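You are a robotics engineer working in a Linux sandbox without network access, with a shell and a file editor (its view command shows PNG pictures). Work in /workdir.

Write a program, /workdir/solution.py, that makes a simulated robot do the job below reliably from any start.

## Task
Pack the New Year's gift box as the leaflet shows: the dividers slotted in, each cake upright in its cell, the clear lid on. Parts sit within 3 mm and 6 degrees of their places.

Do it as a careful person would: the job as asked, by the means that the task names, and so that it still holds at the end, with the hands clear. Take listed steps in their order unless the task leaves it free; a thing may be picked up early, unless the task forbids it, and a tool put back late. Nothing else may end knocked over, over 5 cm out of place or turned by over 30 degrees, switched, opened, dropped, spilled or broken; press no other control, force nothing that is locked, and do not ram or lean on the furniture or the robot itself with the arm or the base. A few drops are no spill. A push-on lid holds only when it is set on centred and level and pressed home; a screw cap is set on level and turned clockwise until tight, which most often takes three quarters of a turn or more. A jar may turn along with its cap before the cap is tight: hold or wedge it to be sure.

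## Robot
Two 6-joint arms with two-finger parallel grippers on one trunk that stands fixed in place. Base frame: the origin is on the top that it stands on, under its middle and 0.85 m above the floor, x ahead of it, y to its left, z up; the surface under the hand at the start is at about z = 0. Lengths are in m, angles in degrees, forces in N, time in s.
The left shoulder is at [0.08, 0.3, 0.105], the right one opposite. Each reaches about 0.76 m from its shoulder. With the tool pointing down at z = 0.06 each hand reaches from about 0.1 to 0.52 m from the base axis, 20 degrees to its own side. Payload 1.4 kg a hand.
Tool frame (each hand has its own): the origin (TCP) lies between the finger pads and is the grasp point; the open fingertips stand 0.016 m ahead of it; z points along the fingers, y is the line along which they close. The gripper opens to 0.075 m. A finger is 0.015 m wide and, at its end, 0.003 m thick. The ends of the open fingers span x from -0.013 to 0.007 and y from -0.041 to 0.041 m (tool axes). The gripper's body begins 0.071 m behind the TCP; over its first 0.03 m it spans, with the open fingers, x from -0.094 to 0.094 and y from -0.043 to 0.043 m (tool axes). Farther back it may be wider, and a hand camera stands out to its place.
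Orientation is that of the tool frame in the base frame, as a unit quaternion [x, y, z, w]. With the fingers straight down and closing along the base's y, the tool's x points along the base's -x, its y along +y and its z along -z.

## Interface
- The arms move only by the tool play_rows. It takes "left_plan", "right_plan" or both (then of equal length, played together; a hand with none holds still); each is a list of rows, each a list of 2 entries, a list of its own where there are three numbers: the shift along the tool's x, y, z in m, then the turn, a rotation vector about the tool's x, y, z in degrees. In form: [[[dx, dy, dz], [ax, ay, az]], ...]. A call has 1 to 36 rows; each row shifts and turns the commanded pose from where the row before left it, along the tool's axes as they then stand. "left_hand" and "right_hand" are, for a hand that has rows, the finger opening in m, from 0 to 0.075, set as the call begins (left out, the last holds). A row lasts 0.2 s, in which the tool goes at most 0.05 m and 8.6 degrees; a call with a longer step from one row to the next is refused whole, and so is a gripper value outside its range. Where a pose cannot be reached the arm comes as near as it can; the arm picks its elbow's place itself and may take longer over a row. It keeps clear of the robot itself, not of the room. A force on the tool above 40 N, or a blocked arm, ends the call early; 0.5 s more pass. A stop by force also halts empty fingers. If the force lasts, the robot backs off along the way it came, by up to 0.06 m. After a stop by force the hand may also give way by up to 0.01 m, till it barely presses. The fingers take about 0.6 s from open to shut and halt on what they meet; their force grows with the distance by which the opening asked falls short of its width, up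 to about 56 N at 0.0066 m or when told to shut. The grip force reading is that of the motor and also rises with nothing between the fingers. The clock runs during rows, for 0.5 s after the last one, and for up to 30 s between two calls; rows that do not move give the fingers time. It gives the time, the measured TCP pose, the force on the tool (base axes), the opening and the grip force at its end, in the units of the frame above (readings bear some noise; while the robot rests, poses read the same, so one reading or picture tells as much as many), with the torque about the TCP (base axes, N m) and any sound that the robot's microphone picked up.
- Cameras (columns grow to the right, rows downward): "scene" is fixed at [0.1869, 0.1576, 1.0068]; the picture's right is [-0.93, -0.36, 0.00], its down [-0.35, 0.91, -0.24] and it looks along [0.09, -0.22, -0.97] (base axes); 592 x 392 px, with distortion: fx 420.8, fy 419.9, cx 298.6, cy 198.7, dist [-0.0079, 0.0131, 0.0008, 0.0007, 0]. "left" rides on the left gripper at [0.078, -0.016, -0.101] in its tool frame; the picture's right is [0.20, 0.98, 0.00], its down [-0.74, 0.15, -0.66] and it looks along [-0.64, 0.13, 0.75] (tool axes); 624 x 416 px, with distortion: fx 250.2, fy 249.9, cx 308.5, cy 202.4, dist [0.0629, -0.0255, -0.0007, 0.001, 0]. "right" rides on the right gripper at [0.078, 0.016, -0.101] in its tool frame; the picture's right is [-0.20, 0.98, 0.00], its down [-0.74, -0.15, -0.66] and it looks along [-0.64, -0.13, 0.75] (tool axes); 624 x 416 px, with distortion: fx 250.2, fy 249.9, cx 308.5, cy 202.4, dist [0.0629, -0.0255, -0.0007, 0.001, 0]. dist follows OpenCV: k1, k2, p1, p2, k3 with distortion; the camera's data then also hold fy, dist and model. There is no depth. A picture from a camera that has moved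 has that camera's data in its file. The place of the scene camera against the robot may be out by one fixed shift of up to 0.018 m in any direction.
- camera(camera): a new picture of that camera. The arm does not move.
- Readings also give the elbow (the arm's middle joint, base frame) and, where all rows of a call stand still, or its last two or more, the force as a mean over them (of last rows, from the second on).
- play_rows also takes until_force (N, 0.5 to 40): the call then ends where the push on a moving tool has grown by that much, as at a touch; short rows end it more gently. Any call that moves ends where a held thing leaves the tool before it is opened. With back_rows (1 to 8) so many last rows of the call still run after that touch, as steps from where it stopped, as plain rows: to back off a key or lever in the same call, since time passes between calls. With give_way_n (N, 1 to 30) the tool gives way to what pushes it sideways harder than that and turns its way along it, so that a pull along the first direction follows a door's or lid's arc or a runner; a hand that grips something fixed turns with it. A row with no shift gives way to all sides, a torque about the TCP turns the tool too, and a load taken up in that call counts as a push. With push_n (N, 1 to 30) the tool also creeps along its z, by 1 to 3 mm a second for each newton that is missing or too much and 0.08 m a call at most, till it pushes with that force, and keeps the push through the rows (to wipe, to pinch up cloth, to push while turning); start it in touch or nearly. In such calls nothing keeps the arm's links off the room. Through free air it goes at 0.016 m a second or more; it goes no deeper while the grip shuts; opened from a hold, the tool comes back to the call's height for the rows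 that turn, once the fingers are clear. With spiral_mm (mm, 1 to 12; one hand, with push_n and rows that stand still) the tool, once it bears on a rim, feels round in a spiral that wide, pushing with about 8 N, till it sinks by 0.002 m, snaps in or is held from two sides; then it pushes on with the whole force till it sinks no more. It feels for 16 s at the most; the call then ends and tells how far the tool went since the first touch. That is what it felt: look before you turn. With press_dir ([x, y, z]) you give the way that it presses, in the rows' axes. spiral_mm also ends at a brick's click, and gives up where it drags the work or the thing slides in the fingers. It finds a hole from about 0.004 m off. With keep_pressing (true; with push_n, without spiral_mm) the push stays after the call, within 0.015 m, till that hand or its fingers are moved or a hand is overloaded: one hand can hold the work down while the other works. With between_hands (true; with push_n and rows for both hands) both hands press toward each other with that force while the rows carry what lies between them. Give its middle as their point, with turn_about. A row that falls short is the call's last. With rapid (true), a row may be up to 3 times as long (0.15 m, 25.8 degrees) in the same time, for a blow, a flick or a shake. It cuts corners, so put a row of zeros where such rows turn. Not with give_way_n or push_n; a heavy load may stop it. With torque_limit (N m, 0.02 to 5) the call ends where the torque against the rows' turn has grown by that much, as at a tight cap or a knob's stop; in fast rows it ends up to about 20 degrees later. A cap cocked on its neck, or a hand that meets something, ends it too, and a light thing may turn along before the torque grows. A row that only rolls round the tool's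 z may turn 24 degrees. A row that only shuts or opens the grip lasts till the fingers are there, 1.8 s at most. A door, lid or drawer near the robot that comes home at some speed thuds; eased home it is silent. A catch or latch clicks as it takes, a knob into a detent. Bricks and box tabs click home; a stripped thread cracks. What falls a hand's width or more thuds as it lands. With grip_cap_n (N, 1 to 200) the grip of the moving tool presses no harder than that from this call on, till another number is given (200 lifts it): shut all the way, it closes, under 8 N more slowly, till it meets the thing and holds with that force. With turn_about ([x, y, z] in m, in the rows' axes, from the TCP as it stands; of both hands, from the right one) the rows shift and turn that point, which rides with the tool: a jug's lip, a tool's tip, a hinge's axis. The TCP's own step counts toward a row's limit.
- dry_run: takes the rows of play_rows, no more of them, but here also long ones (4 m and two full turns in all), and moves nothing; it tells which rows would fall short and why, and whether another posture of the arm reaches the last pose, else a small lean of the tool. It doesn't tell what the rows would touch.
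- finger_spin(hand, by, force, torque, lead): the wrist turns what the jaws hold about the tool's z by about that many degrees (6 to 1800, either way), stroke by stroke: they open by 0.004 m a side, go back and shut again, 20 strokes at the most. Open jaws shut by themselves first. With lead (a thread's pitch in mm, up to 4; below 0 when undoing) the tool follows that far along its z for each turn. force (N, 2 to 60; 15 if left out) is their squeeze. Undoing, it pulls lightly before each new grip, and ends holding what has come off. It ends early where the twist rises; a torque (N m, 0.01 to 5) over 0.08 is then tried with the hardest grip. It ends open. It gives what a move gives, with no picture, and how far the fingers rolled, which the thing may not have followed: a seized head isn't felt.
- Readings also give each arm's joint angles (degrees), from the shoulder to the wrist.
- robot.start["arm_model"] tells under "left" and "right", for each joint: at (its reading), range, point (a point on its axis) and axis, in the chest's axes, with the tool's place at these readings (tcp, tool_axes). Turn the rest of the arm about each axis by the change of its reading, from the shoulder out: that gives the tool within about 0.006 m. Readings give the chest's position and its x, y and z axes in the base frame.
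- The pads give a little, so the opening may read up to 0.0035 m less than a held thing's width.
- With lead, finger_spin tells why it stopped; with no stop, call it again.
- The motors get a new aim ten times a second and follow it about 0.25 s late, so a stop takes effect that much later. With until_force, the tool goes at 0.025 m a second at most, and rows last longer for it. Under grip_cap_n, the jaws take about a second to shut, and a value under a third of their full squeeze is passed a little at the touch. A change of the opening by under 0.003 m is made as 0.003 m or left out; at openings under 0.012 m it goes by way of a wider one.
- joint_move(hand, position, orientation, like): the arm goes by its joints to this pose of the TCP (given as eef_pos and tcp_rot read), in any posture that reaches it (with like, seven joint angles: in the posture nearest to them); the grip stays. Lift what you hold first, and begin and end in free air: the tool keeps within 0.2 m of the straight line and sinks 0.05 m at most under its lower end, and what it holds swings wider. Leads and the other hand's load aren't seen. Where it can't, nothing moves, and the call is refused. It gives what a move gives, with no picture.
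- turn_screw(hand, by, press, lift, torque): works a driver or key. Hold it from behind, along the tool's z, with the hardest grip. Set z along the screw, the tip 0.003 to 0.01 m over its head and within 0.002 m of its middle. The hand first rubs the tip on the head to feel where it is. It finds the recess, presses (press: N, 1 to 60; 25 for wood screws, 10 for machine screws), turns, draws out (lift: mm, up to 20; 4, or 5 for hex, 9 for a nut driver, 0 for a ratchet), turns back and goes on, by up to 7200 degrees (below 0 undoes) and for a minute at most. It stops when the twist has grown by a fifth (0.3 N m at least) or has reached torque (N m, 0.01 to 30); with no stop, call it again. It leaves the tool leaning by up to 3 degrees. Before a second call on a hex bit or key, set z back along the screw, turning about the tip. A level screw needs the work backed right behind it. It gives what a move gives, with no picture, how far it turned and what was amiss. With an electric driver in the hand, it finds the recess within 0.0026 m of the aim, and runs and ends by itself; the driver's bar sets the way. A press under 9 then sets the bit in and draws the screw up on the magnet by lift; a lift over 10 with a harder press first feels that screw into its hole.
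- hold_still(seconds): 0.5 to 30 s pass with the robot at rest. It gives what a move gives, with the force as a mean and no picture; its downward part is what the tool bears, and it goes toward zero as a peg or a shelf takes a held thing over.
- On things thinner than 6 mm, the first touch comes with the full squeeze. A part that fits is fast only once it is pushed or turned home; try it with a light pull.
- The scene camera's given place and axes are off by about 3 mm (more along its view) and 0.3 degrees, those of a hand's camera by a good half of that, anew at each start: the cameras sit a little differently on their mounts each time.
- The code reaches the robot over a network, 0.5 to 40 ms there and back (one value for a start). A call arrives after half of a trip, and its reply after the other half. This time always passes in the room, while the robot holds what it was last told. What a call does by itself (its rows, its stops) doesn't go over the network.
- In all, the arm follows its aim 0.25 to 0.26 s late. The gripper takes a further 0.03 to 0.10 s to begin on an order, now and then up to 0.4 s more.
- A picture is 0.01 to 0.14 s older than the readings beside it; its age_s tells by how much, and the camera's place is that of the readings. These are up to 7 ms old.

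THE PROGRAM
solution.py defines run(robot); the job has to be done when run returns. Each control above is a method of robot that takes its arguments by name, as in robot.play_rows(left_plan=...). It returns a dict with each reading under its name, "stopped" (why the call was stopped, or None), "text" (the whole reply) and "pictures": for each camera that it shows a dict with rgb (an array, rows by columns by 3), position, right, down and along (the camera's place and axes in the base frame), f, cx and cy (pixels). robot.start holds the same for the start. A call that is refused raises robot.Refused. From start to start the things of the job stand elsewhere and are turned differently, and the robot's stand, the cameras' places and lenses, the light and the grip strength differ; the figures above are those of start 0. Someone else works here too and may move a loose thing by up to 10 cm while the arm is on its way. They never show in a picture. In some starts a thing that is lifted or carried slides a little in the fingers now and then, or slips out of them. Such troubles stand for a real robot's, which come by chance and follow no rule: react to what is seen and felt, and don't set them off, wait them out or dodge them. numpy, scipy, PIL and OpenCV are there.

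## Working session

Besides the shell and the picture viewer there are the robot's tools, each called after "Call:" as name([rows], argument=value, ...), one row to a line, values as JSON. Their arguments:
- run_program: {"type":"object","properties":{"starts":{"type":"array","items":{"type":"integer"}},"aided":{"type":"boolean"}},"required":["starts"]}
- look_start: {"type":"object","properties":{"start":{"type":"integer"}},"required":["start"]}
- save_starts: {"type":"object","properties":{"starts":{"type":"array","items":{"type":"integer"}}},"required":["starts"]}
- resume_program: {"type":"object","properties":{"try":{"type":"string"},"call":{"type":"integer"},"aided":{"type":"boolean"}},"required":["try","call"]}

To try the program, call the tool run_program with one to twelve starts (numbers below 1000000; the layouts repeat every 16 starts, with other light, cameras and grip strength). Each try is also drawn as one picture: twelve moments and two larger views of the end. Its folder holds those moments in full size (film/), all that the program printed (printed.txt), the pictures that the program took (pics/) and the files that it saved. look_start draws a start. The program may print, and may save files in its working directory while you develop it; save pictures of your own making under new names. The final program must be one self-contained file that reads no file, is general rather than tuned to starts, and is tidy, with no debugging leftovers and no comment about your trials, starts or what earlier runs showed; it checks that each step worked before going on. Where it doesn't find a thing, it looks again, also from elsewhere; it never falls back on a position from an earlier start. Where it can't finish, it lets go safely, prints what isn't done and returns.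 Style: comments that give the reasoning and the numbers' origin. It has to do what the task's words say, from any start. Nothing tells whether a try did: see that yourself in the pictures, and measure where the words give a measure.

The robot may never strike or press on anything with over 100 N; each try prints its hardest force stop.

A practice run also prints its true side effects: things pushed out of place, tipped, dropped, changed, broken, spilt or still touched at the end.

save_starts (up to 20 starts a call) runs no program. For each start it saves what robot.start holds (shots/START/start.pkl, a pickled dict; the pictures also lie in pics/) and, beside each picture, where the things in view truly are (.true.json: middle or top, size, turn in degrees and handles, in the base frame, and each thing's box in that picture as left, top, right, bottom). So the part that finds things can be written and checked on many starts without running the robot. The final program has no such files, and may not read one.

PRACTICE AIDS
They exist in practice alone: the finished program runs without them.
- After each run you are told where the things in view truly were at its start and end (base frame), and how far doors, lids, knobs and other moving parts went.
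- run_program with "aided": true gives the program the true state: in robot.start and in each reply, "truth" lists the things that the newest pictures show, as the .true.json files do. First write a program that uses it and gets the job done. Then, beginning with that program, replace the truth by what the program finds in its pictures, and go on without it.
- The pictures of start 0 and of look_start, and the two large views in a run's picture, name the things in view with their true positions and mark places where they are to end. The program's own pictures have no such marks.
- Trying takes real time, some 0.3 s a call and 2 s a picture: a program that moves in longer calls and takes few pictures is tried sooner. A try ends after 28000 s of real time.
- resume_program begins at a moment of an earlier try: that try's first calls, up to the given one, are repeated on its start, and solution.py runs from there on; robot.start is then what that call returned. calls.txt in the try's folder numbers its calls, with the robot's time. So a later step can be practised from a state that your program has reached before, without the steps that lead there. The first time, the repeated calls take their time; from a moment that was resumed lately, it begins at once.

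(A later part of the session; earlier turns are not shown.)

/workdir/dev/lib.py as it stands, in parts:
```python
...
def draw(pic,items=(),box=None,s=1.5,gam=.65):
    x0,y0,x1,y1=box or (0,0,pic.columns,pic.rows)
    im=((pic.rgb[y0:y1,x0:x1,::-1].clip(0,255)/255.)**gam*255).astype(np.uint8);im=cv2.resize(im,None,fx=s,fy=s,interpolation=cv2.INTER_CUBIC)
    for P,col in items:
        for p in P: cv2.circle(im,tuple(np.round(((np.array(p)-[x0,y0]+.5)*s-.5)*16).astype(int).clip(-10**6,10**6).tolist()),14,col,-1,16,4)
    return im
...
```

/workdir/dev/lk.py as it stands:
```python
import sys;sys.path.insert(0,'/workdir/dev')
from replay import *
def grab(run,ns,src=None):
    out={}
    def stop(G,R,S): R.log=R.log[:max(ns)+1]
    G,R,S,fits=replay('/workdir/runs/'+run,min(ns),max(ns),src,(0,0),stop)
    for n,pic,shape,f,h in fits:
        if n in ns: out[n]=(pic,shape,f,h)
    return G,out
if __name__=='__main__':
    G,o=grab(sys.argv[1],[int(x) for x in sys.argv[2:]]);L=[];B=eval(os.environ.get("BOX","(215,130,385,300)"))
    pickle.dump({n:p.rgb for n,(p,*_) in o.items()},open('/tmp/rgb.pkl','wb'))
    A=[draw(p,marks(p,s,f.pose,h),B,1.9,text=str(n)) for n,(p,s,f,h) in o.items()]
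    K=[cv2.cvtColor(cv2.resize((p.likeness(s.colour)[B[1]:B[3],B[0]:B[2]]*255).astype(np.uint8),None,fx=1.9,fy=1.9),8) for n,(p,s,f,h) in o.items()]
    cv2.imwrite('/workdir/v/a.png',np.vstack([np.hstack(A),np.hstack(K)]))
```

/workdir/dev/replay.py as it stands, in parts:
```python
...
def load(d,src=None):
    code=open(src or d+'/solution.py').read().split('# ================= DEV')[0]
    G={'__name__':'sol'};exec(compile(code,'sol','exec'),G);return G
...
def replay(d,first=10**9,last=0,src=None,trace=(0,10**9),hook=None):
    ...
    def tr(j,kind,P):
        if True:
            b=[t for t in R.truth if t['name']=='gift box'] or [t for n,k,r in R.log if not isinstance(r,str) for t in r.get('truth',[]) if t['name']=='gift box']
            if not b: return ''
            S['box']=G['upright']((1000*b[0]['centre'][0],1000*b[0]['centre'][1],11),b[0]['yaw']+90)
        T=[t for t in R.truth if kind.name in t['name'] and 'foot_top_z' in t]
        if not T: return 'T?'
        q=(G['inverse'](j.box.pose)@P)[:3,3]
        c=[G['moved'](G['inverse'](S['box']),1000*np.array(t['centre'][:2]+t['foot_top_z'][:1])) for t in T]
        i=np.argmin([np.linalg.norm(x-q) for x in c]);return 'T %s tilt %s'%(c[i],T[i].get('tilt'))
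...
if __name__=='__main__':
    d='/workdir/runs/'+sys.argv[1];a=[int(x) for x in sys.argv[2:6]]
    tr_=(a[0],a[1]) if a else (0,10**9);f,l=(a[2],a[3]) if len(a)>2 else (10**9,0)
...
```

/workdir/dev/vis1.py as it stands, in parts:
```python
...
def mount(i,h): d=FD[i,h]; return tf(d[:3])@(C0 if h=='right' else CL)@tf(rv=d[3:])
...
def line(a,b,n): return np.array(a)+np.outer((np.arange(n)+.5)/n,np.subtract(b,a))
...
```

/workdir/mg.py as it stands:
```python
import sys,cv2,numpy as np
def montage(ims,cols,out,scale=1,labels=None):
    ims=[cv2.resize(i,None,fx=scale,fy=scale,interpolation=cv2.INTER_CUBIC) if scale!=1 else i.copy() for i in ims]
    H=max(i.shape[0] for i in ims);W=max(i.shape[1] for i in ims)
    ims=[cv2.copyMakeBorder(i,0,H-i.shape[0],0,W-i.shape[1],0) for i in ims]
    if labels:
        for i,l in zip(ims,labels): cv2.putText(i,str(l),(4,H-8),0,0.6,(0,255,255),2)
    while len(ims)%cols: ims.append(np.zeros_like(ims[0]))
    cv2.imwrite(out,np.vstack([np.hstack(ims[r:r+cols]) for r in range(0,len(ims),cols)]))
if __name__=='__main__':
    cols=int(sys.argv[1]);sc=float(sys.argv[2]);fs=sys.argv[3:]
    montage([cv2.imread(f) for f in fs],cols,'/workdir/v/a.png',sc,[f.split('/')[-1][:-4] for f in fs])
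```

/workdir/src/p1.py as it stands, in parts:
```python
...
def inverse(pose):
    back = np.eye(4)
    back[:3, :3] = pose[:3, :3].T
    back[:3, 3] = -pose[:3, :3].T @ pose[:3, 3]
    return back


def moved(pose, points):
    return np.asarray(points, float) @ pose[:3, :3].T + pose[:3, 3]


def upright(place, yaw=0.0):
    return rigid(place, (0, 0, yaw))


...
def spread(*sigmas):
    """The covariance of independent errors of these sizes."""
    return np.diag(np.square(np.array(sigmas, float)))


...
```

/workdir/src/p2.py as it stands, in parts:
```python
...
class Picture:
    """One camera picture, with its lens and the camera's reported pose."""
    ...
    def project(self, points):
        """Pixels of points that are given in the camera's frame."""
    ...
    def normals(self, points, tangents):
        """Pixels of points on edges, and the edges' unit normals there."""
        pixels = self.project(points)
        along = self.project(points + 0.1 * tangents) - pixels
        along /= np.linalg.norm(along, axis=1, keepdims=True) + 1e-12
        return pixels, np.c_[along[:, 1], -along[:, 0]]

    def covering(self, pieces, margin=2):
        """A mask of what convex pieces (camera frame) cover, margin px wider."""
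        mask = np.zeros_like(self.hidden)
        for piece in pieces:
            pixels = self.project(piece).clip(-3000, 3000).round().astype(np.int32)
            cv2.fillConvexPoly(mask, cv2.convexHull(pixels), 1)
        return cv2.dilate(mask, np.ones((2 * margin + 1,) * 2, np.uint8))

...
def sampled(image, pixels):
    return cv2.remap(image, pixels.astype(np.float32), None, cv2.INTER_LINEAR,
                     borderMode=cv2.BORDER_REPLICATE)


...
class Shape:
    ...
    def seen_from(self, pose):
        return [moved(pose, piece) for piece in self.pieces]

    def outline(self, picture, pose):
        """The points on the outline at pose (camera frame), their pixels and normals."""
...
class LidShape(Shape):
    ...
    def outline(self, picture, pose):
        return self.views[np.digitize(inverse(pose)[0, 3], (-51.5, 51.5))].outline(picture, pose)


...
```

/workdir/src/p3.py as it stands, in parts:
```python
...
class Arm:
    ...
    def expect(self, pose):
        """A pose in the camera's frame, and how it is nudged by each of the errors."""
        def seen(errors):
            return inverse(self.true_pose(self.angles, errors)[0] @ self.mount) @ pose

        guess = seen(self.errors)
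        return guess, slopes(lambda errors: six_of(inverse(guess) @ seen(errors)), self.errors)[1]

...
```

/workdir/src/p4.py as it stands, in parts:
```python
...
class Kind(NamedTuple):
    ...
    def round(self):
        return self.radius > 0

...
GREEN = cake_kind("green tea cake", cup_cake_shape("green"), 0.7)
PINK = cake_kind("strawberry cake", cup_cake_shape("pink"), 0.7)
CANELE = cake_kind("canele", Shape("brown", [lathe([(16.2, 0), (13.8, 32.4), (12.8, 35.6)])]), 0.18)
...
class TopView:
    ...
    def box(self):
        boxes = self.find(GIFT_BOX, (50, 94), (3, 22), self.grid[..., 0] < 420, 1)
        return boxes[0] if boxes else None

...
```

```bash
cd /workdir && cat runs/014_start8/printed.txt; python3 dev/replay.py 014_start8 0 2000 > /tmp/t8.txt; grep -n "step\|sits" /tmp/t8.txt | tail -8; awk '/step strawberry/{f=1} f' /tmp/t8.txt | head -150
```

```text
long divider [ 0.2 -0.3]
short divider [-0.2 -0.9]
short divider [-0.2 -0.6]
short divider [ 0.1 -0.7]
green tea cake [0.5 0.4]
canele [ 0.5 -0.7]
strawberry cake [-3.6 -4.8] [-4.2 -5.3]
strawberry cake [-4.6 -3.7] [-4.7 -3.7]
put again strawberry cake
put again strawberry cake
put again strawberry cake
put again strawberry cake
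put again strawberry cake
Not done: the strawberry cake does not go into its place
188:155 > sits left 
191:156 > step canele 
225:182 > sits left 
228:183 > step strawberry cake 
266:216 > sits right 
271:219 < sits False
308:254 > sits right 
313:257 < sits False
183 > step strawberry cake 
183 > survey strawberry cake
183 > park right
183 > park left
184 go l z115 miss [0.7 0.1 1.2 -0 0 0 ]
185 go l z151 miss [1.5 0.8 -0.8 -0.4 0 -0.5]
186 > calibrate right
187 go r z88 miss [-3.1 -6.1 3.2 0.6 -0 -0 ]
188 thing True [230.8 -48 -0.5 0 0 17.2] T [229.6 -50.4 0 ] tilt 0 0/0 82/83
189 go r z71 miss [-3.2 -3.2 1.9 0.1 0 0 ]
190 thing True [231 -47.8 0.7 0 0 17.2] T [229.6 -50.4 0 ] tilt 0 0/0 75/80
192 thing True [230.9 -48.4 -0.1 0 0 17.2] T [229.6 -50.4 0 ] tilt 0 0/0 81/82
193 go r z56 miss [-5.8 -2.5 -0 -0.1 -0.6 -0.4]
194 thing True [230.7 -48 1.2 0 0 17.2] T [229.6 -50.4 0 ] tilt 0 0/0 66/84
195 go r z57 miss [-4.9 -1.7 1.5 0.4 -0.7 -0.1]
196 thing True [230.3 -48.1 0.8 0 0 17.2] T [229.6 -50.4 0 ] tilt 0 0/0 71/87
197 go r z57 miss [-1.6 -0.7 1.2 0 -0.1 -0.2]
198 thing True [230.6 -47.7 0.6 0 0 17.2] T [229.6 -50.4 0 ] tilt 0 0/0 67/87
200 thing True [230.6 -47.9 0.3 0 0 17.2] T [229.6 -50.4 0 ] tilt 0 0/0 66/87
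201 fingers (32.7,) 32.7 0.1
202 fingers (29.1,) 29.0 2.0
202 > put right 
203 go r z86 miss [-3.9 0.2 -4.6 -0 -0.5 0 ]
204 load True box [231.4 -47.5 35.5 -0.1 -0.7 17.1] held [18 -0.4 41.7] T [228.6 -50.2 35 ] tilt 0 0/0 36/61 51/71
205 go r z112 miss [-2.6 0.3 -1.4 -0.1 -0.4 -0 ]
207 go r z112 miss [-0.7 2.8 -3 0.2 -0.5 0.4]
207 > set_in right 
207 > aim right 
208 load True box [20.1 -18.6 58 0.4 -6.5 32.1] held [17 -0.5 42.8] T [17.8 -19.3 57 ] tilt 0 78/84 46/61 56/70
209 go r z96 miss [0.2 0.9 -0.8 -0.4 0.1 -0.1]
210 load True box [20.2 -21.8 39.4 0.1 0.4 32.5] held [17.2 -0.5 42.4] T [20.5 -21.7 37 ] tilt 7 95/103 54/70 59/69
211 go r z78 miss [-0.3 0.5 0 -0.1 0.2 -0.2]
212 load True box [26.5 -18.6 19.5 0.1 -5 32.4] held [13.2 -0.4 46.1] T [22.6 -20.9 18 ] tilt 7 95/109 32/51 37/57
213 go r z65 miss [0.2 -0.2 -0.7 -0 0.3 -0 ]
213 > aim right 
214 load True box [21.2 -22.4 7.1 0.1 0.2 32.3] held [12.9 -0.3 46.1] T [18.2 -24.4 5 ] tilt 12 119/140 23/34 21/31
215 fingers (40.0,) 40.3 0.0
216 go r z96 miss [-3.2 0.1 -6.1 -0.1 -1 0.1]
216 > sits right 
217 thing True [17.9 -26.3 4.5 0 0 32.2] T [15.8 -27.1 5 ] tilt 0 112/123 38/39
218 go r z138 miss [-3.1 0.1 -5.5 -0.1 -1.2 -0 ]
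219 thing True [17.2 -26.8 5 0 0 32.2] T [15.8 -27.1 5 ] tilt 0 97/102 42/43
strawberry cake [-3.6 -4.8] [-4.2 -5.3]
219 < sits False
219 > survey strawberry cake
219 > park right
220 go r z151 miss [0.9 0.8 -2.8 -0.1 -0.4 -0.5]
220 > park left
221 > calibrate right
222 go r z92 miss [-2.4 5 -0.9 -0.4 -0.4 -0.5]
223 thing True [17 -26.9 5.1 0 0 32 ] T [15.8 -27.1 5 ] tilt 0 194/207 43/43
224 go r z76 miss [0.6 -0.2 0.5 0.1 0.4 0.2]
225 thing True [16.9 -26.9 5.2 0 0 32 ] T [15.8 -27.1 5 ] tilt 0 187/200 45/45
226 go r z60 miss [0.6 3.1 0.1 -0.3 0.5 -0.4]
227 thing True [17.1 -27 5 0 0 32 ] T [15.8 -27.1 5 ] tilt 0 187/200 28/33
229 thing True [17.5 -27 5.1 0 0 32 ] T [16.8 -27.3 5 ] tilt 0 172/199 32/38
231 thing True [17.8 -27 5.1 0 0 32 ] T [16.8 -27.3 5 ] tilt 0 173/200 32/39
233 thing True [18.1 -27.1 5.1 0 0 32 ] T [16.8 -27.3 5 ] tilt 0 173/199 31/38
235 fingers (32.7,) 33.0 0.2
236 fingers (29.1,) 29.4 1.5
237 fingers (31.650000000000002,) 32.3 0.1
238 fingers (28.05,) 27.1 4.4
238 > put right 
239 go r z102 miss [1.6 0.1 -3.9 -0.1 -0.2 0.1]
240 load True box [20.2 -27.6 49.1 -0.4 0.4 32 ] held [-2.5 0.7 45.9] T [18.7 -28.5 51 ] tilt 1 155/183 33/53 38/53
241 go r z113 miss [0.3 -0.1 -0.6 0 0.1 0 ]
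243 go r z113 miss [-2.4 2.5 -1.2 -0.4 -0.5 -0.4]
243 > set_in right 
243 > aim right 
244 load True box [22.8 -17.9 56.9 0.4 -0.5 32.7] held [-2.5 0.8 46.2] T [20.8 -19.7 58 ] tilt 2 167/177 36/53 39/53
245 go r z96 miss [-0.3 -1.9 -0.1 1.2 -0.1 0.4]
246 load True box [23.8 -24.2 39.1 -1.5 0 31.8] held [-2.5 0.6 46 ] T [22.1 -24.9 41 ] tilt 1 171/181 38/53 39/53
248 load True box [22.7 -21.7 38.9 -0.7 0 31.7] held [-2.5 0.5 46.1] T [20.4 -22.7 40 ] tilt 1 173/184 38/53 46/53
249 go r z78 miss [0.1 0.1 2.3 0 0.1 -0.5]
250 load True box [28.3 -18.1 17.7 0 -13 33.1] held [-9.8 0.2 47.7] T [20.4 -22.7 21 ] tilt 1 166/174 18/45 32/53
251 go r z66 miss [1.4 0.6 -0.4 -0.3 0.2 0.8]
251 > aim right 
252 load True box [22 -21.4 6.8 0 -0.4 31.3] held [-10.1 0.2 47.6] T [18.3 -23.4 8 ] tilt 12 175/184 21/40 28/42
253 fingers (38.099999999999994,) 38.0 0.1
254 go r z97 miss [1.8 0 -4.2 -0.1 -1.6 0.1]
254 > sits right 
255 thing True [17 -25.2 4.9 0 0 32.2] T [16.1 -25.1 5 ] tilt 0 203/219 58/63
256 go r z136 miss [0.8 -0.1 -3.4 -0.2 -7.2 0.1]
257 thing True [16.9 -25.2 5.1 0 0 32.2] T [16.1 -25.1 5 ] tilt 0 198/213 46/51
strawberry cake [-4.6 -3.7] [-4.7 -3.7]
257 < sits False
257 > survey strawberry cake
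257 > park right
258 go r z151 miss [-1.2 -0.1 -0.8 -0.1 -0.9 -1.2]
258 > park left
259 > calibrate right
260 go r z92 miss [-1.8 3.9 -0.6 -0.1 -0.5 0.5]
261 thing True [17 -25.2 5.2 0 0 32.2] T [16.1 -25.1 5 ] tilt 0 198/209 46/49
262 go r z76 miss [-0.4 -3.5 1.2 1 0 -0.4]
263 thing True [17 -25.2 5.1 0 0 32.2] T [16.1 -25.1 5 ] tilt 0 182/193 34/38
265 thing True [17 -25.2 5.2 0 0 32.2] T [16.1 -25.1 5 ] tilt 0 189/196 46/46
266 go r z60 miss [1.8 -2 0.3 0.9 0.1 -0.8]
267 thing True [17.2 -25.2 5.1 0 0 32.2] T [16.1 -25.1 5 ] tilt 0 187/198 34/36
269 thing True [17.2 -25.2 5.1 0 0 32.2] T [16.1 -25.1 5 ] tilt 0 187/199 38/45
271 thing True [17.2 -25.3 5 0 0 32.2] T [16.1 -25.1 5 ] tilt 0 188/199 33/42
273 thing True [17.3 -25.2 5 0 0 32.2] T [16.1 -25.1 5 ] tilt 0 189/198 37/46
274 fingers (32.7,) 33.0 0.0
275 fingers (29.1,) 29.4 2.1
275 > put right 
276 go r z102 miss [1.6 -0 -1.9 0 -0.1 0 ]
277 load True box [16.5 -25.3 49.1 -0.1 -0.5 32.2] held [-0.2 -0.2 43.9] T [15.9 -26.1 49 ] tilt 0 154/180 46/55 46/55
278 go r z111 miss [0.2 0 1.2 -0 0.1 -0.1]
280 go r z111 miss [0.9 -0.7 -1.7 0 0 0.1]
280 > set_in right 
280 > aim right 
281 load True box [21.6 -22.4 57.6 -0 -0 32.2] held [-0.2 -0.2 43.9] T [21.4 -22.8 57 ] tilt 0 158/181 46/55 46/55
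282 go r z94 miss [-2.1 -0.2 0.8 0.1 -0.6 0.1]
283 load True box [24.3 -20.7 38.5 -0.1 -0.6 32.2] held [-0.2 -0.2 43.9] T [23.6 -21 38 ] tilt 0 168/174 46/55 46/55
285 load True box [19.8 -23.4 39.4 -0.1 0.5 32.2] held [-0.2 -0.2 43.9] T [19.3 -23.5 39 ] tilt 1 172/185 52/55 52/55
287 load True box [23.6 -21.1 38.5 -0.1 -0.5 32.2] held [-0.3 -0.2 43.9] T [22.6 -20.9 38 ] tilt 0 164/176 48/55 48/55
288 go r z76 miss [-1.8 2.6 0.4 -0.7 -0.6 -0 ]
289 load True box [27.5 -15 21.1 1.1 -13.8 32 ] held [-6.5 0.2 43.7] T [21.9 -18.8 21 ] tilt 1 157/167 25/55 38/58
290 go r z61 miss [0.1 -2.4 -0.6 0.9 0 -0 ]
290 > aim right 
291 load True box [26.4 -24 8.5 -0.9 -5.3 32.5] held [-8.3 0.2 42.1] T [23 -26 4.] tilt 13 158/169 21/55 42/61
292 go r z60 miss [0.5 3.2 -1 -0.2 -1.5 -0.5]
293 load True box [24.3 -17.2 4.7 0.4 -5.5 32.6] held [-12.5 -0.2 43.4] T [19.6 -20.5 4 ] tilt 9 171/187 22/55 37/57
294 go r z62 miss [-0.6 -1.7 0.2 0.7 -5.9 -0.2]
295 load True box [27.7 -20.1 4.6 -0.3 -6.1 32.7] held [-12.6 -0.2 43.4] T [22.4 -22.9 4 ] tilt 8 168/177 37/62 32/56
296 go r z62 miss [1.5 3.1 1.7 -0.9 -5.2 0.7]
297 load True box [21.8 -18.6 5.1 0.6 -4.9 31.3] held [-12.4 -0.3 43.3] T [17.5 -21.3 5 ] tilt 9 182/194 35/56 35/56
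298 go r z62 miss [-2.5 -2.6 -0.3 0.8 -6.1 -0.4]
299 load True box [30.3 -19.3 5.1 -0.3 -6.4 32.9] held [-12.5 0.1 43.3] T [25.5 -22.3 5 ] tilt 8 160/169 33/56 33/57
300 go r z62 miss [1.4 1.8 2.3 -0.6 -5 0.4]
301 load True box [20.6 -20.5 7.8 -0.1 -5.3 31.6] held [-10.1 -0.1 40.2] T [17.4 -22.3 5 ] tilt 6 187/194 30/46 37/55
302 go r z58 miss [0.8 0.7 -1.9 0 -6.1 -0.3]
303 load True box [25.9 -18.9 7.6 -0.3 -6.6 32.5] held [-10.2 -0.6 40.3] T [21.6 -20.8 5 ] tilt 7 162/176 44/60 52/67
304 go r z58 miss [1.5 1.6 -0.5 -0.4 -5.4 0 ]
305 load True box [23.5 -20 6.8 0.2 -5.2 32 ] held [-10.2 -0.7 40 ] T [20.5 -21.7 5 ] tilt 3 174/188 47/61 61/68
306 go r z58 miss [1.3 -1.3 -0.3 0.6 -5.9 0.1]
307 load True box [25.6 -21.3 6.2 -0.6 -5.7 32.3] held [-10.1 -0.7 39.9] T [22.4 -22.9 5 ] tilt 1 168/182 45/60 46/61
308 go r z58 miss [-0.7 2.1 -1 -0.4 -6 -0 ]
308 < aim False
308 < set_in False
put again strawberry cake
309 go r z99 miss [1.1 -0.7 1.6 0.1 -6 -0 ]
310 load True box [25.5 -17.3 44.4 0.6 -5.8 31.9] held [-7.6 -0.4 41.4] T [23.9 -19 42 ] tilt 6 186/196 31/55 56/56
311 go r z109 miss [-2.7 0.1 -2.3 0 -3.6 -0.1]
312 go r z109 miss [1.9 -2.1 1.6 0.8 -7.2 0 ]
312 > set_in right 
312 > aim right 
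313 load True box [26.3 -22.4 54.8 -0.9 -7.3 32.3] held [-7.6 -0.4 41.4] T [23.4 -23 52 ] tilt 7 192/200 52/54 52/54
314 go r z92 miss [-1.8 1.9 2.7 -0.7 -5.2 0.2]
315 load True box [25.3 -17.2 35.6 0.8 -5.3 31.7] held [-7.6 -0.4 41.5] T [24 -18.1 33 ] tilt 5 167/189 51/54 53/55
316 go r z92 miss [0.5 0.1 -1.5 1 -4.7 -0.2]
```

```bash
cd /workdir && BOX="(225,130,385,300)" python3 dev/lk.py 014_start8 204 208 248 250 289
```

```text
0 > survey long divider
0 > park right
long divider [ 0.2 -0.3]
short divider [-0.2 -0.9]
short divider [-0.2 -0.6]
short divider [ 0.1 -0.7]
green tea cake [0.5 0.4]
canele [ 0.5 -0.7]
strawberry cake [-3.6 -4.8] [-4.2 -5.3]
strawberry cake [-4.6 -3.7] [-4.7 -3.7]
end of log
```

View /workdir/v/a.png

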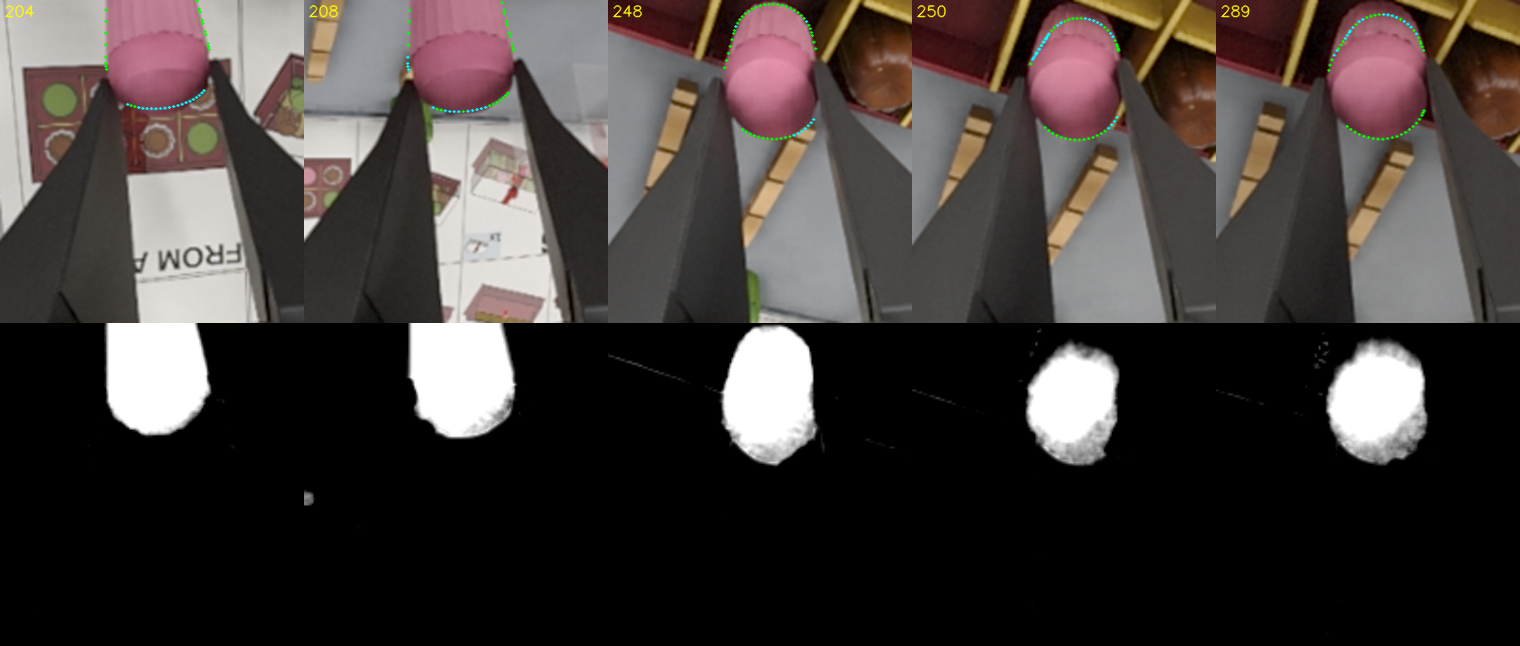

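```bash
cd /workdir && cat > dev/cakeset.py <<'E'
"""cakeset.py RUN... : collect cake looks (with truth) into /tmp/cakes/RUN.pkl"""
import sys;sys.path.insert(0,'/workdir/dev')
from replay import *
import io,contextlib
os.makedirs('/workdir/v/cakes',exist_ok=True)
def collect(run):
    out=[]
    def hook(G,R,S):
        J=G['Job'];inv=G['inverse']
        P0=G['Picture'].__init__
        def pinit(s,data): P0(s,data);s.data=data
        G['Picture'].__init__=pinit
        sc=J.screen
        def screen(j,arm,pic,thing,pose):
            m=sc(j,arm,pic,thing,pose)
            k=thing.kind
            if k.round:
                b=[t for t in R.truth if t['name']=='gift box'] or [t for n,kk,r in R.log if not isinstance(r,str) for t in r.get('truth',[]) if t['name']=='gift box']
                T=[t for t in R.truth if k.name in t['name'] and 'foot_top_z' in t]
                if b and T and not b[0].get('tilt'):
                    B=G['upright']((1000*b[0]['centre'][0],1000*b[0]['centre'][1],11),b[0]['yaw']+90)
                    q=(inv(j.box.pose)@pose)[:3,3]
                    c=[G['moved'](inv(B),1000*np.array(t['centre'][:2]+t['foot_top_z'][:1])) for t in T]
                    i=np.argmin([np.linalg.norm(x-q) for x in c])
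                    rec=dict(run=run,n=R.n,kind=k.name,data=pic.data,hidden=pic.hidden.copy(),screen=m,held=thing is j.load,
                       cam=inv(j.box.pose)@arm.camera,pose=inv(j.box.pose)@pose,truth=c[i],tilt=T[i].get('tilt'),mount=arm.mount.copy(),seat=None if j.seat is None else j.seat.copy(),
                       opening=arm.opening,box_seen=pic.box_seen,others=[(o.kind.name,inv(j.box.pose)@o.pose) for o in j.packed])
                    if not rec['held']:
                        g,sl=arm.expect(pose);rec['cov']=sl@arm.covariance@sl.T
                    out.append(rec)
            return m
        J.screen=screen
    with contextlib.redirect_stdout(io.StringIO()):
        try: replay('/workdir/runs/'+run,trace=(0,0),hook=hook)
        except Exception as e: print(e,file=sys.stderr)
    pickle.dump(out,open(f'/workdir/v/cakes/{run}.pkl','wb'));print(run,len(out))
for r in sys.argv[1:]: collect(r)
E
(python3 dev/cakeset.py 014_start0 014_start8 013_start8 012_start0 012_start8 &
python3 dev/cakeset.py 014_start19 013_start19 012_start19 011_start19 011_start0 011_start8 ; wait); df -h /workdir | tail -1
```

```text
014_start0 32
014_start8 127
013_start8 12
012_start0 0
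012_start8 0
014_start19 82
013_start19 13
012_start19 0
011_start19 29
011_start0 16
011_start8 48
/dev/vda        252G  3.2G   78G   4% /can't multiply sequence by non-int of type 'numpy.bool'
[Errno 2] No such file or directory: '/workdir/runs/012_start19/log.pkl'
[Errno 2] No such file or directory: '/workdir/runs/012_start0/log.pkl'
[Errno 2] No such file or directory: '/workdir/runs/012_start8/log.pkl'
```

```bash
cd /workdir && cat > dev/cs.py <<'E'
import sys;sys.path.insert(0,'/workdir/dev')
from lib import *
D=[r for f in sorted(glob.glob('/workdir/v/cakes/*.pkl')) for r in pickle.load(open(f,'rb'))]
K={k.name:k for k in (GREEN,PINK,CANELE)}
def inbox(r): return abs(r['truth'][0])<44 and abs(r['truth'][1])<88 and r['truth'][2]<30
def crop(r,pic,size=70):
    c=pic.project(moved(inverse(r['cam']),r['truth']+(0,0,20))).round().astype(int)
    x=int(np.clip(c[0]-size,0,pic.columns-2*size));y=int(np.clip(c[1]-size,0,pic.rows-2*size))
    return (x,y,x+2*size,y+2*size)
def grid(L,cols):
    H,W=L[0].shape[:2];o=np.zeros((H*-(-len(L)//cols),W*cols,3),np.uint8)
    for k,i in enumerate(L): o[k//cols*H:k//cols*H+H,k%cols*W:k%cols*W+W]=i
    cv2.imwrite('/workdir/v/a.png',o)
def label(im,t): cv2.putText(im,t,(2,12),0,.4,(0,255,255),1,16);return im
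E
cat > /tmp/a.py <<'E'
import sys;sys.path.insert(0,'/workdir/dev')
from cs import *
from collections import Counter
print(Counter((r['kind'],r['held'],inbox(r)) for r in D))
L=[]
sel=[r for r in D if r['kind']=='canele' and inbox(r)]
print(len(sel))
for r in sel[::max(1,len(sel)//24)][:24]:
    p=Picture(r['data']);P=inverse(r['cam'])@upright(r['truth'])
    L.append(label(draw(p,[(K[r['kind']].shape.outline(p,P)[1][::3],(0,255,0))],crop(r,p,55),2.3),f"{r['run'][2:].replace('_start',' ')} {r['n']} {'H' if r['held'] else ''}"))
grid(L,6)
E
python3 /tmp/a.py
```

```text
Counter({('green tea cake', False, np.False_): 70, ('strawberry cake', True, np.False_): 67, ('canele', True, np.False_): 39, ('canele', False, np.False_): 35, ('strawberry cake', True, np.True_): 35, ('canele', False, np.True_): 23, ('canele', True, np.True_): 20, ('strawberry cake', False, np.False_): 19, ('green tea cake', True, np.False_): 18, ('strawberry cake', False, np.True_): 18, ('green tea cake', True, np.True_): 11, ('green tea cake', False, np.True_): 4})
43
```

View /workdir/v/a.png

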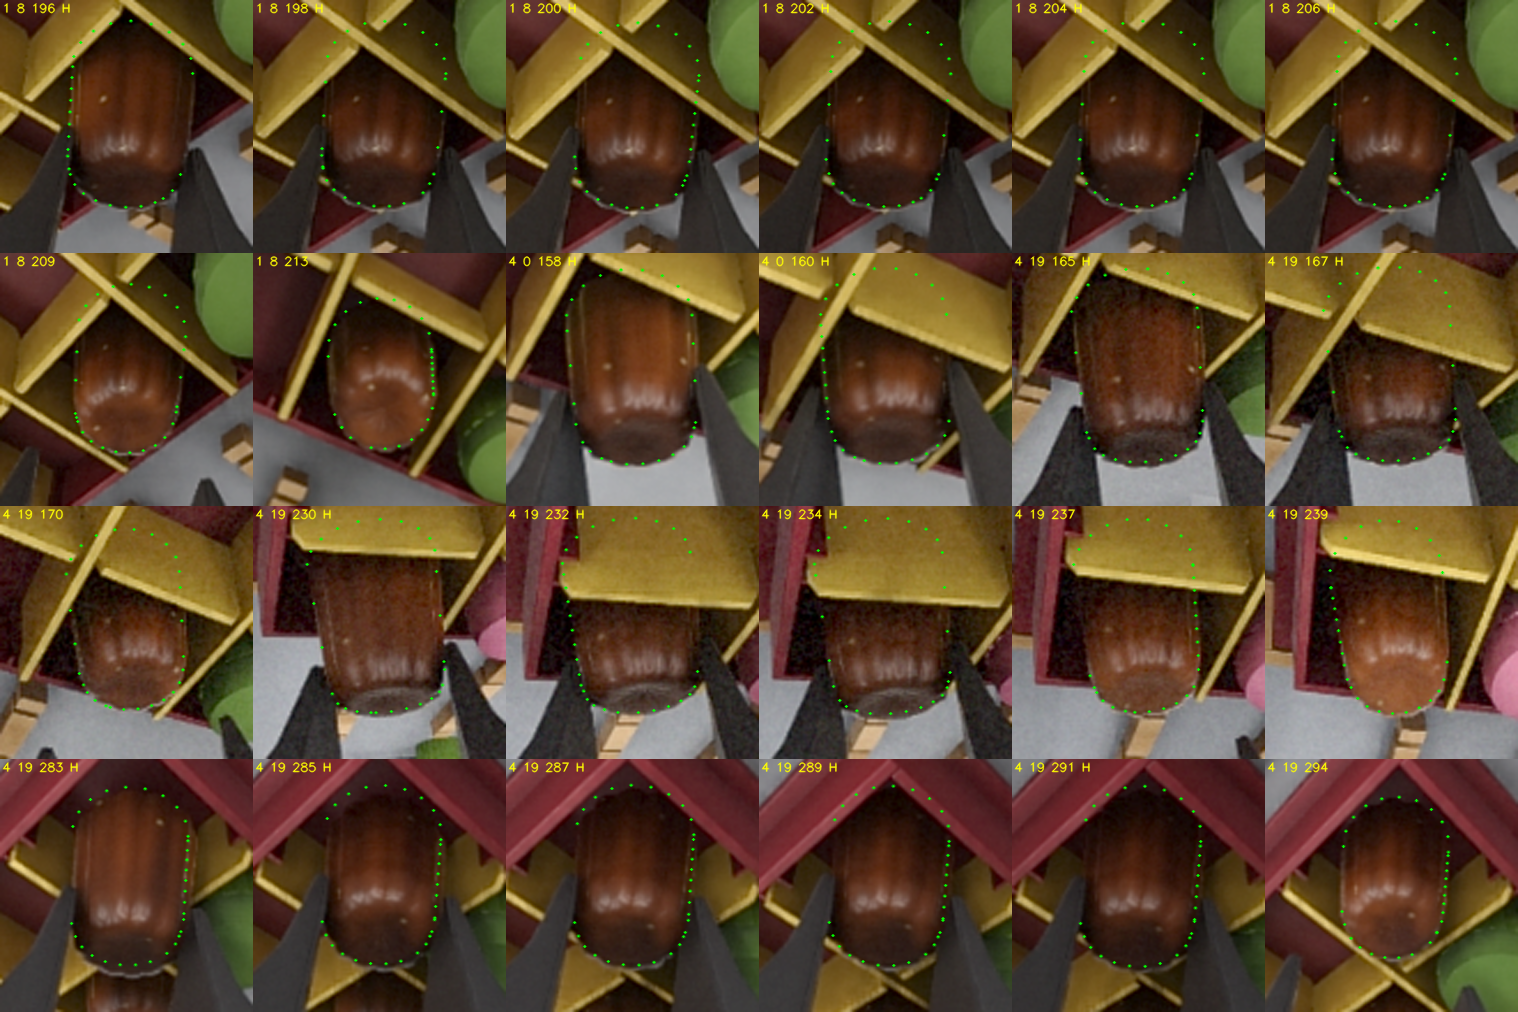

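```bash
cd /workdir && cat > /tmp/a.py <<'E'
import sys;sys.path.insert(0,'/workdir/dev')
from cs import *
L=[]
for kind in K:
    I=[];O=[]
    for r in D:
        if r['kind']!=kind or (r['tilt'] or 0)>3 or not (abs(r['truth'][0])<60 and abs(r['truth'][1])<100): continue
        p=Picture(r['data']);P=inverse(r['cam'])@upright(r['truth'])
        m=p.covering(K[kind].shape.seen_from(P),0)
        ins=cv2.erode(m,np.ones((7,7)))&(r['hidden']==0)&(r['screen']==0);out=cv2.dilate(m,np.ones((21,21)))&~cv2.dilate(m,np.ones((7,7)))&(r['hidden']==0)&(r['screen']==0)
        f=np.dstack([p.hue,p.saturation,p.light])
        I.append(f[ins>0]);O.append(f[out>0])
    I=np.vstack(I);O=np.vstack(O)
    for a,b,ra,rb in((0,1,(-50,130),(0,.6)),(0,2,(-50,130),(2.8,5.7)),(1,2,(0,.6),(2.8,5.7))):
        im=np.zeros((330,480,3),np.uint8)
        for X,c in((I,1),(O,2)):
            h=np.histogram2d(X[:,b],X[:,a],(110,160),(rb,ra))[0];h=np.log1p(h/len(X)*3e4);im[...,c]=cv2.resize((h/6*255).clip(0,255),(480,330),interpolation=0)[::-1]
        for v in {0:range(-40,130,20),1:np.arange(0,.6,.1)}[a]:
            x=int((v-ra[0])/(ra[1]-ra[0])*480);cv2.putText(im,'%g'%round(v,1),(x-6,326),0,.35,(255,255,255));cv2.line(im,(x,305),(x,315),(255,255,255))
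        for v in {2:np.arange(3,5.7,.5),1:np.arange(0,.6,.1)}[b]:
            y=330-int((v-rb[0])/(rb[1]-rb[0])*330);cv2.putText(im,'%g'%round(v,1),(0,y+4),0,.35,(255,255,255))
        L.append(label(im,f'     {kind} '+['hue','sat','light'][a]+' / '+['hue','sat','light'][b]))
grid(L,3)
E
python3 /tmp/a.py
```

```text
(no output)
```

View /workdir/v/a.png

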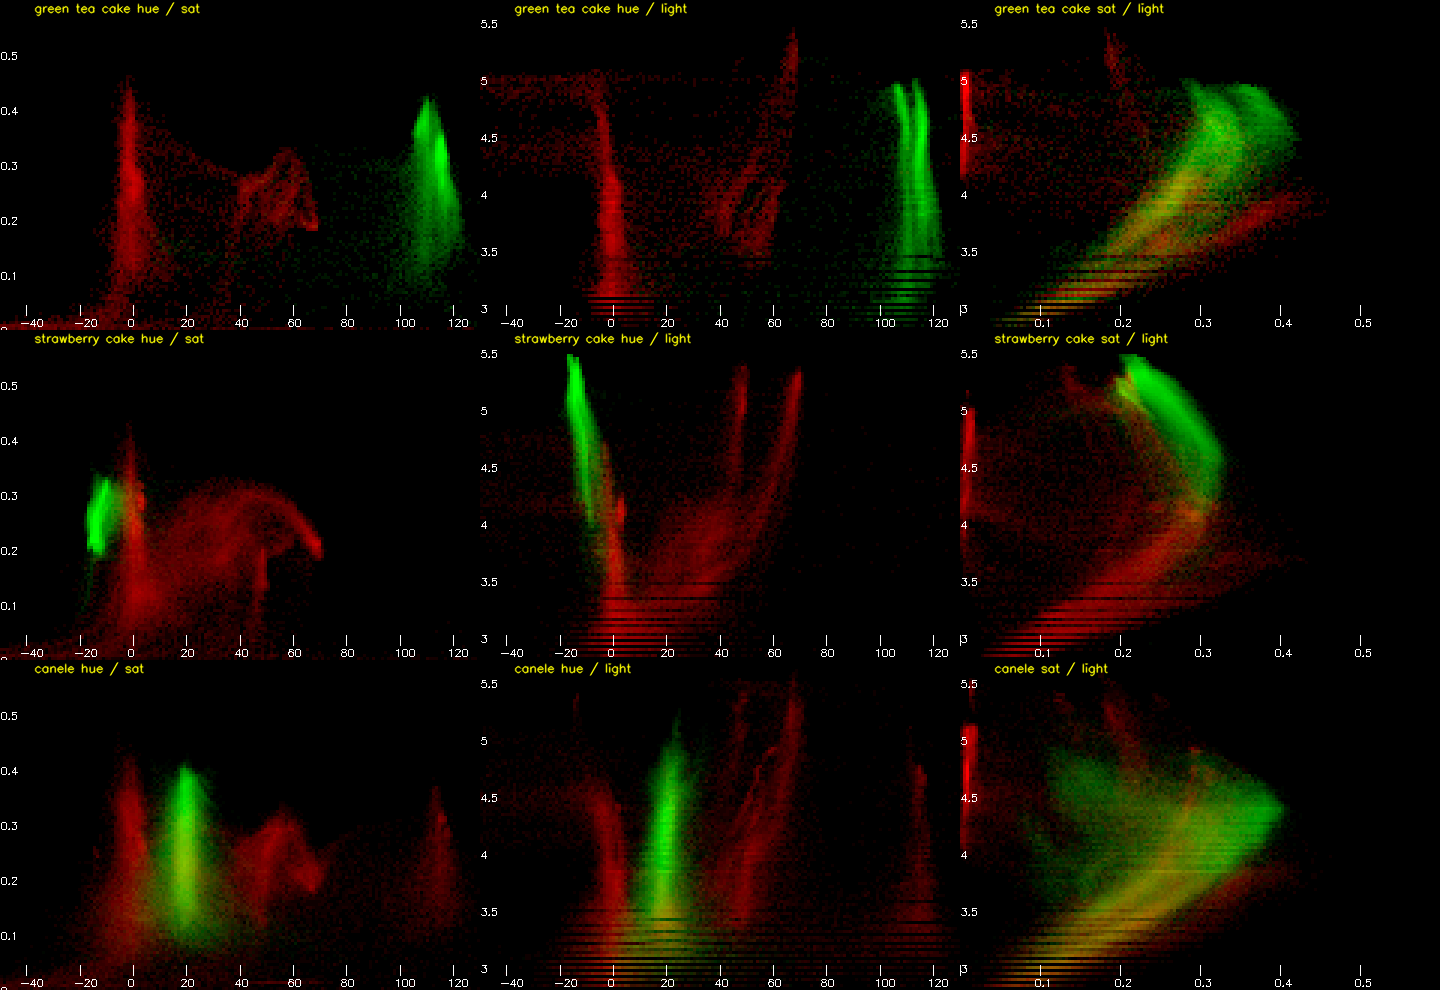

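```bash
cd /workdir && cat > dev/ce.py <<'E'
import sys;sys.path.insert(0,'/workdir/dev')
from cs import *
def standing(sel=lambda r:inbox(r),sig=2.5,n=4,doubt=3,verbose=False,F=None):
    rng=np.random.default_rng(0);out={}
    for r in D:
        if r['held'] or not sel(r) or (r['tilt'] or 0)>2: continue
        p=r.setdefault('pic',None) or Picture(r['data']);r['pic']=p;p.hidden=r['hidden'];p.likenesses={}
        E=[]
        for _ in range(n):
            g=upright(r['truth']+np.r_[rng.normal(0,sig,2).clip(-5,5),0])
            f=(F or Fit)(p,K[r['kind']].shape,inverse(r['cam'])@g,r['cov']+spread(doubt,doubt,.5,.3,.3,1),r['screen'])
            e=(r['cam']@f.pose)[:3,3]-r['truth'];E.append(np.r_[e,f.met,f.due])
        E=np.array(E);out.setdefault(r['kind'],[]).append(E)
        if verbose: print(r['run'],r['n'],r['kind'][:6],np.median(E[:,:3],0).round(1),'spread',E[:,:2].std(0).round(1),E[:,3].astype(int),int(E[0,4]))
    for k,E in out.items():
        E=np.array(E);ok=E[...,3]>=np.maximum(20,.5*E[...,4]);e=np.linalg.norm(E[...,:2],axis=-1)
        print('%-16s n=%d good %.2f  err med %.2f p90 %.2f max %.2f | all p90 %.2f share %.2f spread %.2f'%(k,e.size,ok.mean(),*(np.percentile(e[ok],[50,90,100]) if ok.any() else (0,0,0)),np.percentile(e,90),np.mean(E[...,3]/E[...,4].clip(1)),E[...,:2].std(1).mean()))
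if __name__=='__main__':
    standing(verbose='v' in sys.argv)
    standing(lambda r:not inbox(r),n=1)
E
python3 dev/ce.py v
```

```text
011_start8 177 green  [-0.1 -1.1 -0.1] spread [0.1 0.1] [33 33 33 34] 57
011_start8 209 canele [ 1.9 -1.3  0.2] spread [0.1 0.1] [26 29 34 26] 48
011_start8 213 canele [0.4 0.7 0.1] spread [0. 0.] [48 48 48 48] 78
014_start0 134 green  [-0.4 -0.2  0.2] spread [0.1 0. ] [34 37 37 37] 50
014_start19 143 green  [0.  0.8 0.2] spread [0.1 0.1] [37 37 37 37] 49
014_start19 170 canele [-0.3  1.  -0. ] spread [0.2 0.1] [30 27 27 28] 45
014_start19 206 strawb [0.4 0.3 0.3] spread [0.1 0.1] [43 45 44 44] 52
014_start19 237 canele [0.4 0.1 0.1] spread [0.3 0. ] [35 32 30 33] 61
014_start19 239 canele [0.8 0.5 0.1] spread [0.2 0.2] [28 29 24 30] 55
014_start19 294 canele [ 0.9 -1.5  0.3] spread [1.4 1.6] [26 26 38 38] 77
014_start19 296 canele [ 0.4 -1.   0.2] spread [0.1 0.1] [42 41 41 43] 82
014_start19 300 canele [0.8 0.  0.1] spread [0. 0.] [36 36 36 35] 66
014_start19 302 canele [-0.3  0.   0.1] spread [0.1 0.1] [29 29 27 30] 66
014_start19 309 canele [ 0.4 -0.1  0.2] spread [0.1 0. ] [40 40 41 39] 69
014_start19 311 canele [-0.2  0.1  0.1] spread [0.1 0. ] [25 24 25 27] 65
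014_start19 318 canele [ 0.5 -0.1  0.2] spread [0.1 0.1] [32 32 35 34] 67
014_start19 320 canele [-0.4 -0.1  0.1] spread [0.  0.1] [31 31 33 33] 65
014_start19 327 canele [0.6 0.1 0.2] spread [0.1 0.1] [35 38 34 35] 67
014_start19 329 canele [-0.4 -0.2  0.1] spread [0.1 0. ] [29 28 29 28] 62
014_start19 336 canele [0.7 0.2 0.2] spread [0. 0.] [41 42 40 42] 67
014_start19 338 canele [-0.5  0.1  0.1] spread [0. 0.] [35 35 36 35] 72
014_start19 345 canele [0.5 0.1 0.1] spread [0.1 0. ] [35 36 36 36] 65
014_start19 347 canele [-0.5 -0.   0.2] spread [0.1 0. ] [39 39 40 39] 76
014_start19 349 canele [-0.3  0.   0.1] spread [0.1 0.1] [39 39 39 39] 77
014_start19 356 canele [0.8 0.2 0.1] spread [0.1 0. ] [30 30 31 32] 65
014_start19 358 canele [-0.3 -0.4  0.3] spread [0.1 0.1] [32 28 29 29] 75
014_start8 156 green  [ 0.2 -0.4  0.1] spread [0. 0.] [50 50 50 50] 58
014_start8 183 canele [ 1.5 -1.4  0.1] spread [0.1 0.2] [28 28 27 28] 46
014_start8 217 strawb [1.2 0.3 0.2] spread [0.1 0. ] [38 38 38 38] 39
014_start8 219 strawb [1.2 0.3 0.2] spread [0.1 0.1] [40 40 40 40] 42
014_start8 223 strawb [1.2 0.2 0.1] spread [0. 0.] [40 40 40 40] 40
014_start8 225 strawb [1.1 0.1 0.2] spread [0. 0.] [39 39 39 39] 39
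014_start8 227 strawb [1.3 0.1 0.1] spread [0. 0.] [30 30 30 30] 34
014_start8 229 strawb [0.7 0.3 0.1] spread [0.1 0. ] [29 29 30 29] 34
014_start8 231 strawb [1.  0.2 0.1] spread [0. 0.] [31 31 31 31] 35
014_start8 233 strawb [1.2 0.1 0.1] spread [0.1 0. ] [31 31 30 30] 35
014_start8 255 strawb [ 0.7 -0.1  0.2] spread [0. 0.] [53 53 53 53] 58
014_start8 257 strawb [ 0.8 -0.   0.1] spread [0. 0.] [46 46 48 46] 54
014_start8 261 strawb [ 0.9 -0.1  0.2] spread [0. 0.] [43 43 43 43] 47
014_start8 263 strawb [ 0.9 -0.2  0.1] spread [0. 0.] [37 37 38 37] 40
014_start8 265 strawb [ 0.9 -0.1  0.2] spread [0. 0.] [43 43 43 43] 44
014_start8 267 strawb [ 1.1 -0.1  0.1] spread [0. 0.] [36 36 36 36] 40
014_start8 269 strawb [ 1.2 -0.1  0.1] spread [0.1 0. ] [36 36 36 36] 45
014_start8 271 strawb [ 1.1 -0.1  0.1] spread [0.1 0. ] [33 33 33 33] 44
014_start8 273 strawb [ 1.2 -0.1 -0. ] spread [0.1 0. ] [38 38 38 38] 46
green tea cake   n=16 good 1.00  err med 0.65 p90 1.11 max 1.13 | all p90 1.11 share 0.73 spread 0.06
canele           n=92 good 0.67  err med 0.68 p90 1.99 max 2.44 | all p90 1.75 share 0.52 spread 0.14
strawberry cake  n=72 good 1.00  err med 1.12 p90 1.29 max 1.41 | all p90 1.29 share 0.90 spread 0.04
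green tea cake   n=70 good 0.97  err med 2.61 p90 4.03 max 5.33 | all p90 4.67 share 0.91 spread 0.00
canele           n=35 good 1.00  err med 2.99 p90 4.91 max 5.32 | all p90 4.91 share 0.78 spread 0.00
strawberry cake  n=19 good 1.00  err med 2.61 p90 5.51 max 6.21 | all p90 5.51 share 0.95 spread 0.00
```

```bash
cd /workdir && cat > /tmp/b.py <<'E'
import sys;sys.path.insert(0,'/workdir/dev')
from ce import *
import lib
old=Picture.find_edges
PAR=dict(w=4,gam=.5,gate=.15,least=.02,c=0.0)
def new(self, field, pixels, normals, span, least):
    if span>=5 or least!=0.08: return old(self,field,pixels,normals,span,least)
    def across(image, middles, steps):
        lines = middles[:, None] + normals[:, None] * steps[:, None]
        aside = normals[:, None, ::-1] * (-1, 1)
        return np.mean([sampled(image, lines + k * aside) for k in (-1, 0, 1)], 0)
    w=PAR['w'];steps=np.arange(-span-w-1,span+w+1.01,.5)
    if not hasattr(self,'logs'): self.logs=np.log(self.rgb+PAR.get('off',25)).astype(np.float32)
    like=across(field,pixels,steps);col=across(self.logs,pixels,steps)
    g=2*np.linalg.norm(gaussian_filter1d(col,1.5,axis=1,order=1),axis=2)
    k=np.r_[np.ones(2*w),0,-np.ones(2*w)]/(2*w)
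    from scipy.ndimage import correlate1d
    gate=correlate1d(like,k,axis=1,mode='nearest')
    peak=(g>=np.roll(g,1,1))&(g>=np.roll(g,-1,1))&(abs(steps)<=span+.5)
    rank=peak*g**PAR['gam']*(gate+PAR['c']).clip(0)*(1-.3*np.square(steps/(span+2)))
    best=rank.argmax(1).clip(1,len(steps)-2);i=np.arange(len(best))
    before,at,after=(g[i,best+k] for k in(-1,0,1))
    off=steps[best]+.5*((before-after)/(2*(before-2*at+after)-1e-9)).clip(-1,1)
    return pixels+normals*off[:,None],(rank[i,best]>0)&(gate[i,best]>PAR['gate'])&(at>PAR['least'])
if __name__=='__main__':
    standing()
    Picture.find_edges=new
    for ch in [{},dict(w=6),dict(w=6,gam=1),dict(w=3),dict(w=6,gate=.05)]:
        P0=dict(PAR);PAR.update(ch);print(ch);standing();PAR.update(P0)
E
python3 /tmp/b.py
```

```text
green tea cake   n=16 good 1.00  err med 0.65 p90 1.11 max 1.13 | all p90 1.11 share 0.73 spread 0.06
canele           n=92 good 0.67  err med 0.68 p90 1.99 max 2.44 | all p90 1.75 share 0.52 spread 0.14
strawberry cake  n=72 good 1.00  err med 1.12 p90 1.29 max 1.41 | all p90 1.29 share 0.90 spread 0.04
{}
green tea cake   n=16 good 1.00  err med 0.66 p90 0.88 max 0.91 | all p90 0.88 share 0.82 spread 0.04
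canele           n=92 good 0.78  err med 0.52 p90 1.15 max 2.09 | all p90 1.15 share 0.60 spread 0.17
strawberry cake  n=72 good 1.00  err med 1.24 p90 1.45 max 1.65 | all p90 1.45 share 0.92 spread 0.04
{'w': 6}
green tea cake   n=16 good 1.00  err med 0.65 p90 0.90 max 0.92 | all p90 0.90 share 0.81 spread 0.03
canele           n=92 good 0.89  err med 0.74 p90 1.69 max 4.01 | all p90 1.61 share 0.61 spread 0.16
strawberry cake  n=72 good 1.00  err med 1.23 p90 1.45 max 1.65 | all p90 1.45 share 0.92 spread 0.04
{'w': 6, 'gam': 1}
green tea cake   n=16 good 1.00  err med 0.68 p90 0.91 max 1.02 | all p90 0.91 share 0.78 spread 0.04
canele           n=92 good 0.87  err med 0.85 p90 1.82 max 4.10 | all p90 1.92 share 0.58 spread 0.16
strawberry cake  n=72 good 1.00  err med 1.23 p90 1.45 max 1.65 | all p90 1.45 share 0.93 spread 0.04
{'w': 3}
green tea cake   n=16 good 1.00  err med 0.70 p90 0.88 max 0.91 | all p90 0.88 share 0.83 spread 0.04
canele           n=92 good 0.82  err med 0.50 p90 0.85 max 2.04 | all p90 0.85 share 0.60 spread 0.15
strawberry cake  n=72 good 1.00  err med 1.22 p90 1.45 max 1.65 | all p90 1.45 share 0.91 spread 0.04
{'w': 6, 'gate': 0.05}
green tea cake   n=16 good 1.00  err med 0.65 p90 0.91 max 0.94 | all p90 0.91 share 0.82 spread 0.04
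canele           n=92 good 0.92  err med 0.69 p90 1.60 max 3.94 | all p90 1.62 share 0.63 spread 0.16
strawberry cake  n=72 good 1.00  err med 1.23 p90 1.45 max 1.65 | all p90 1.45 share 0.93 spread 0.04
```

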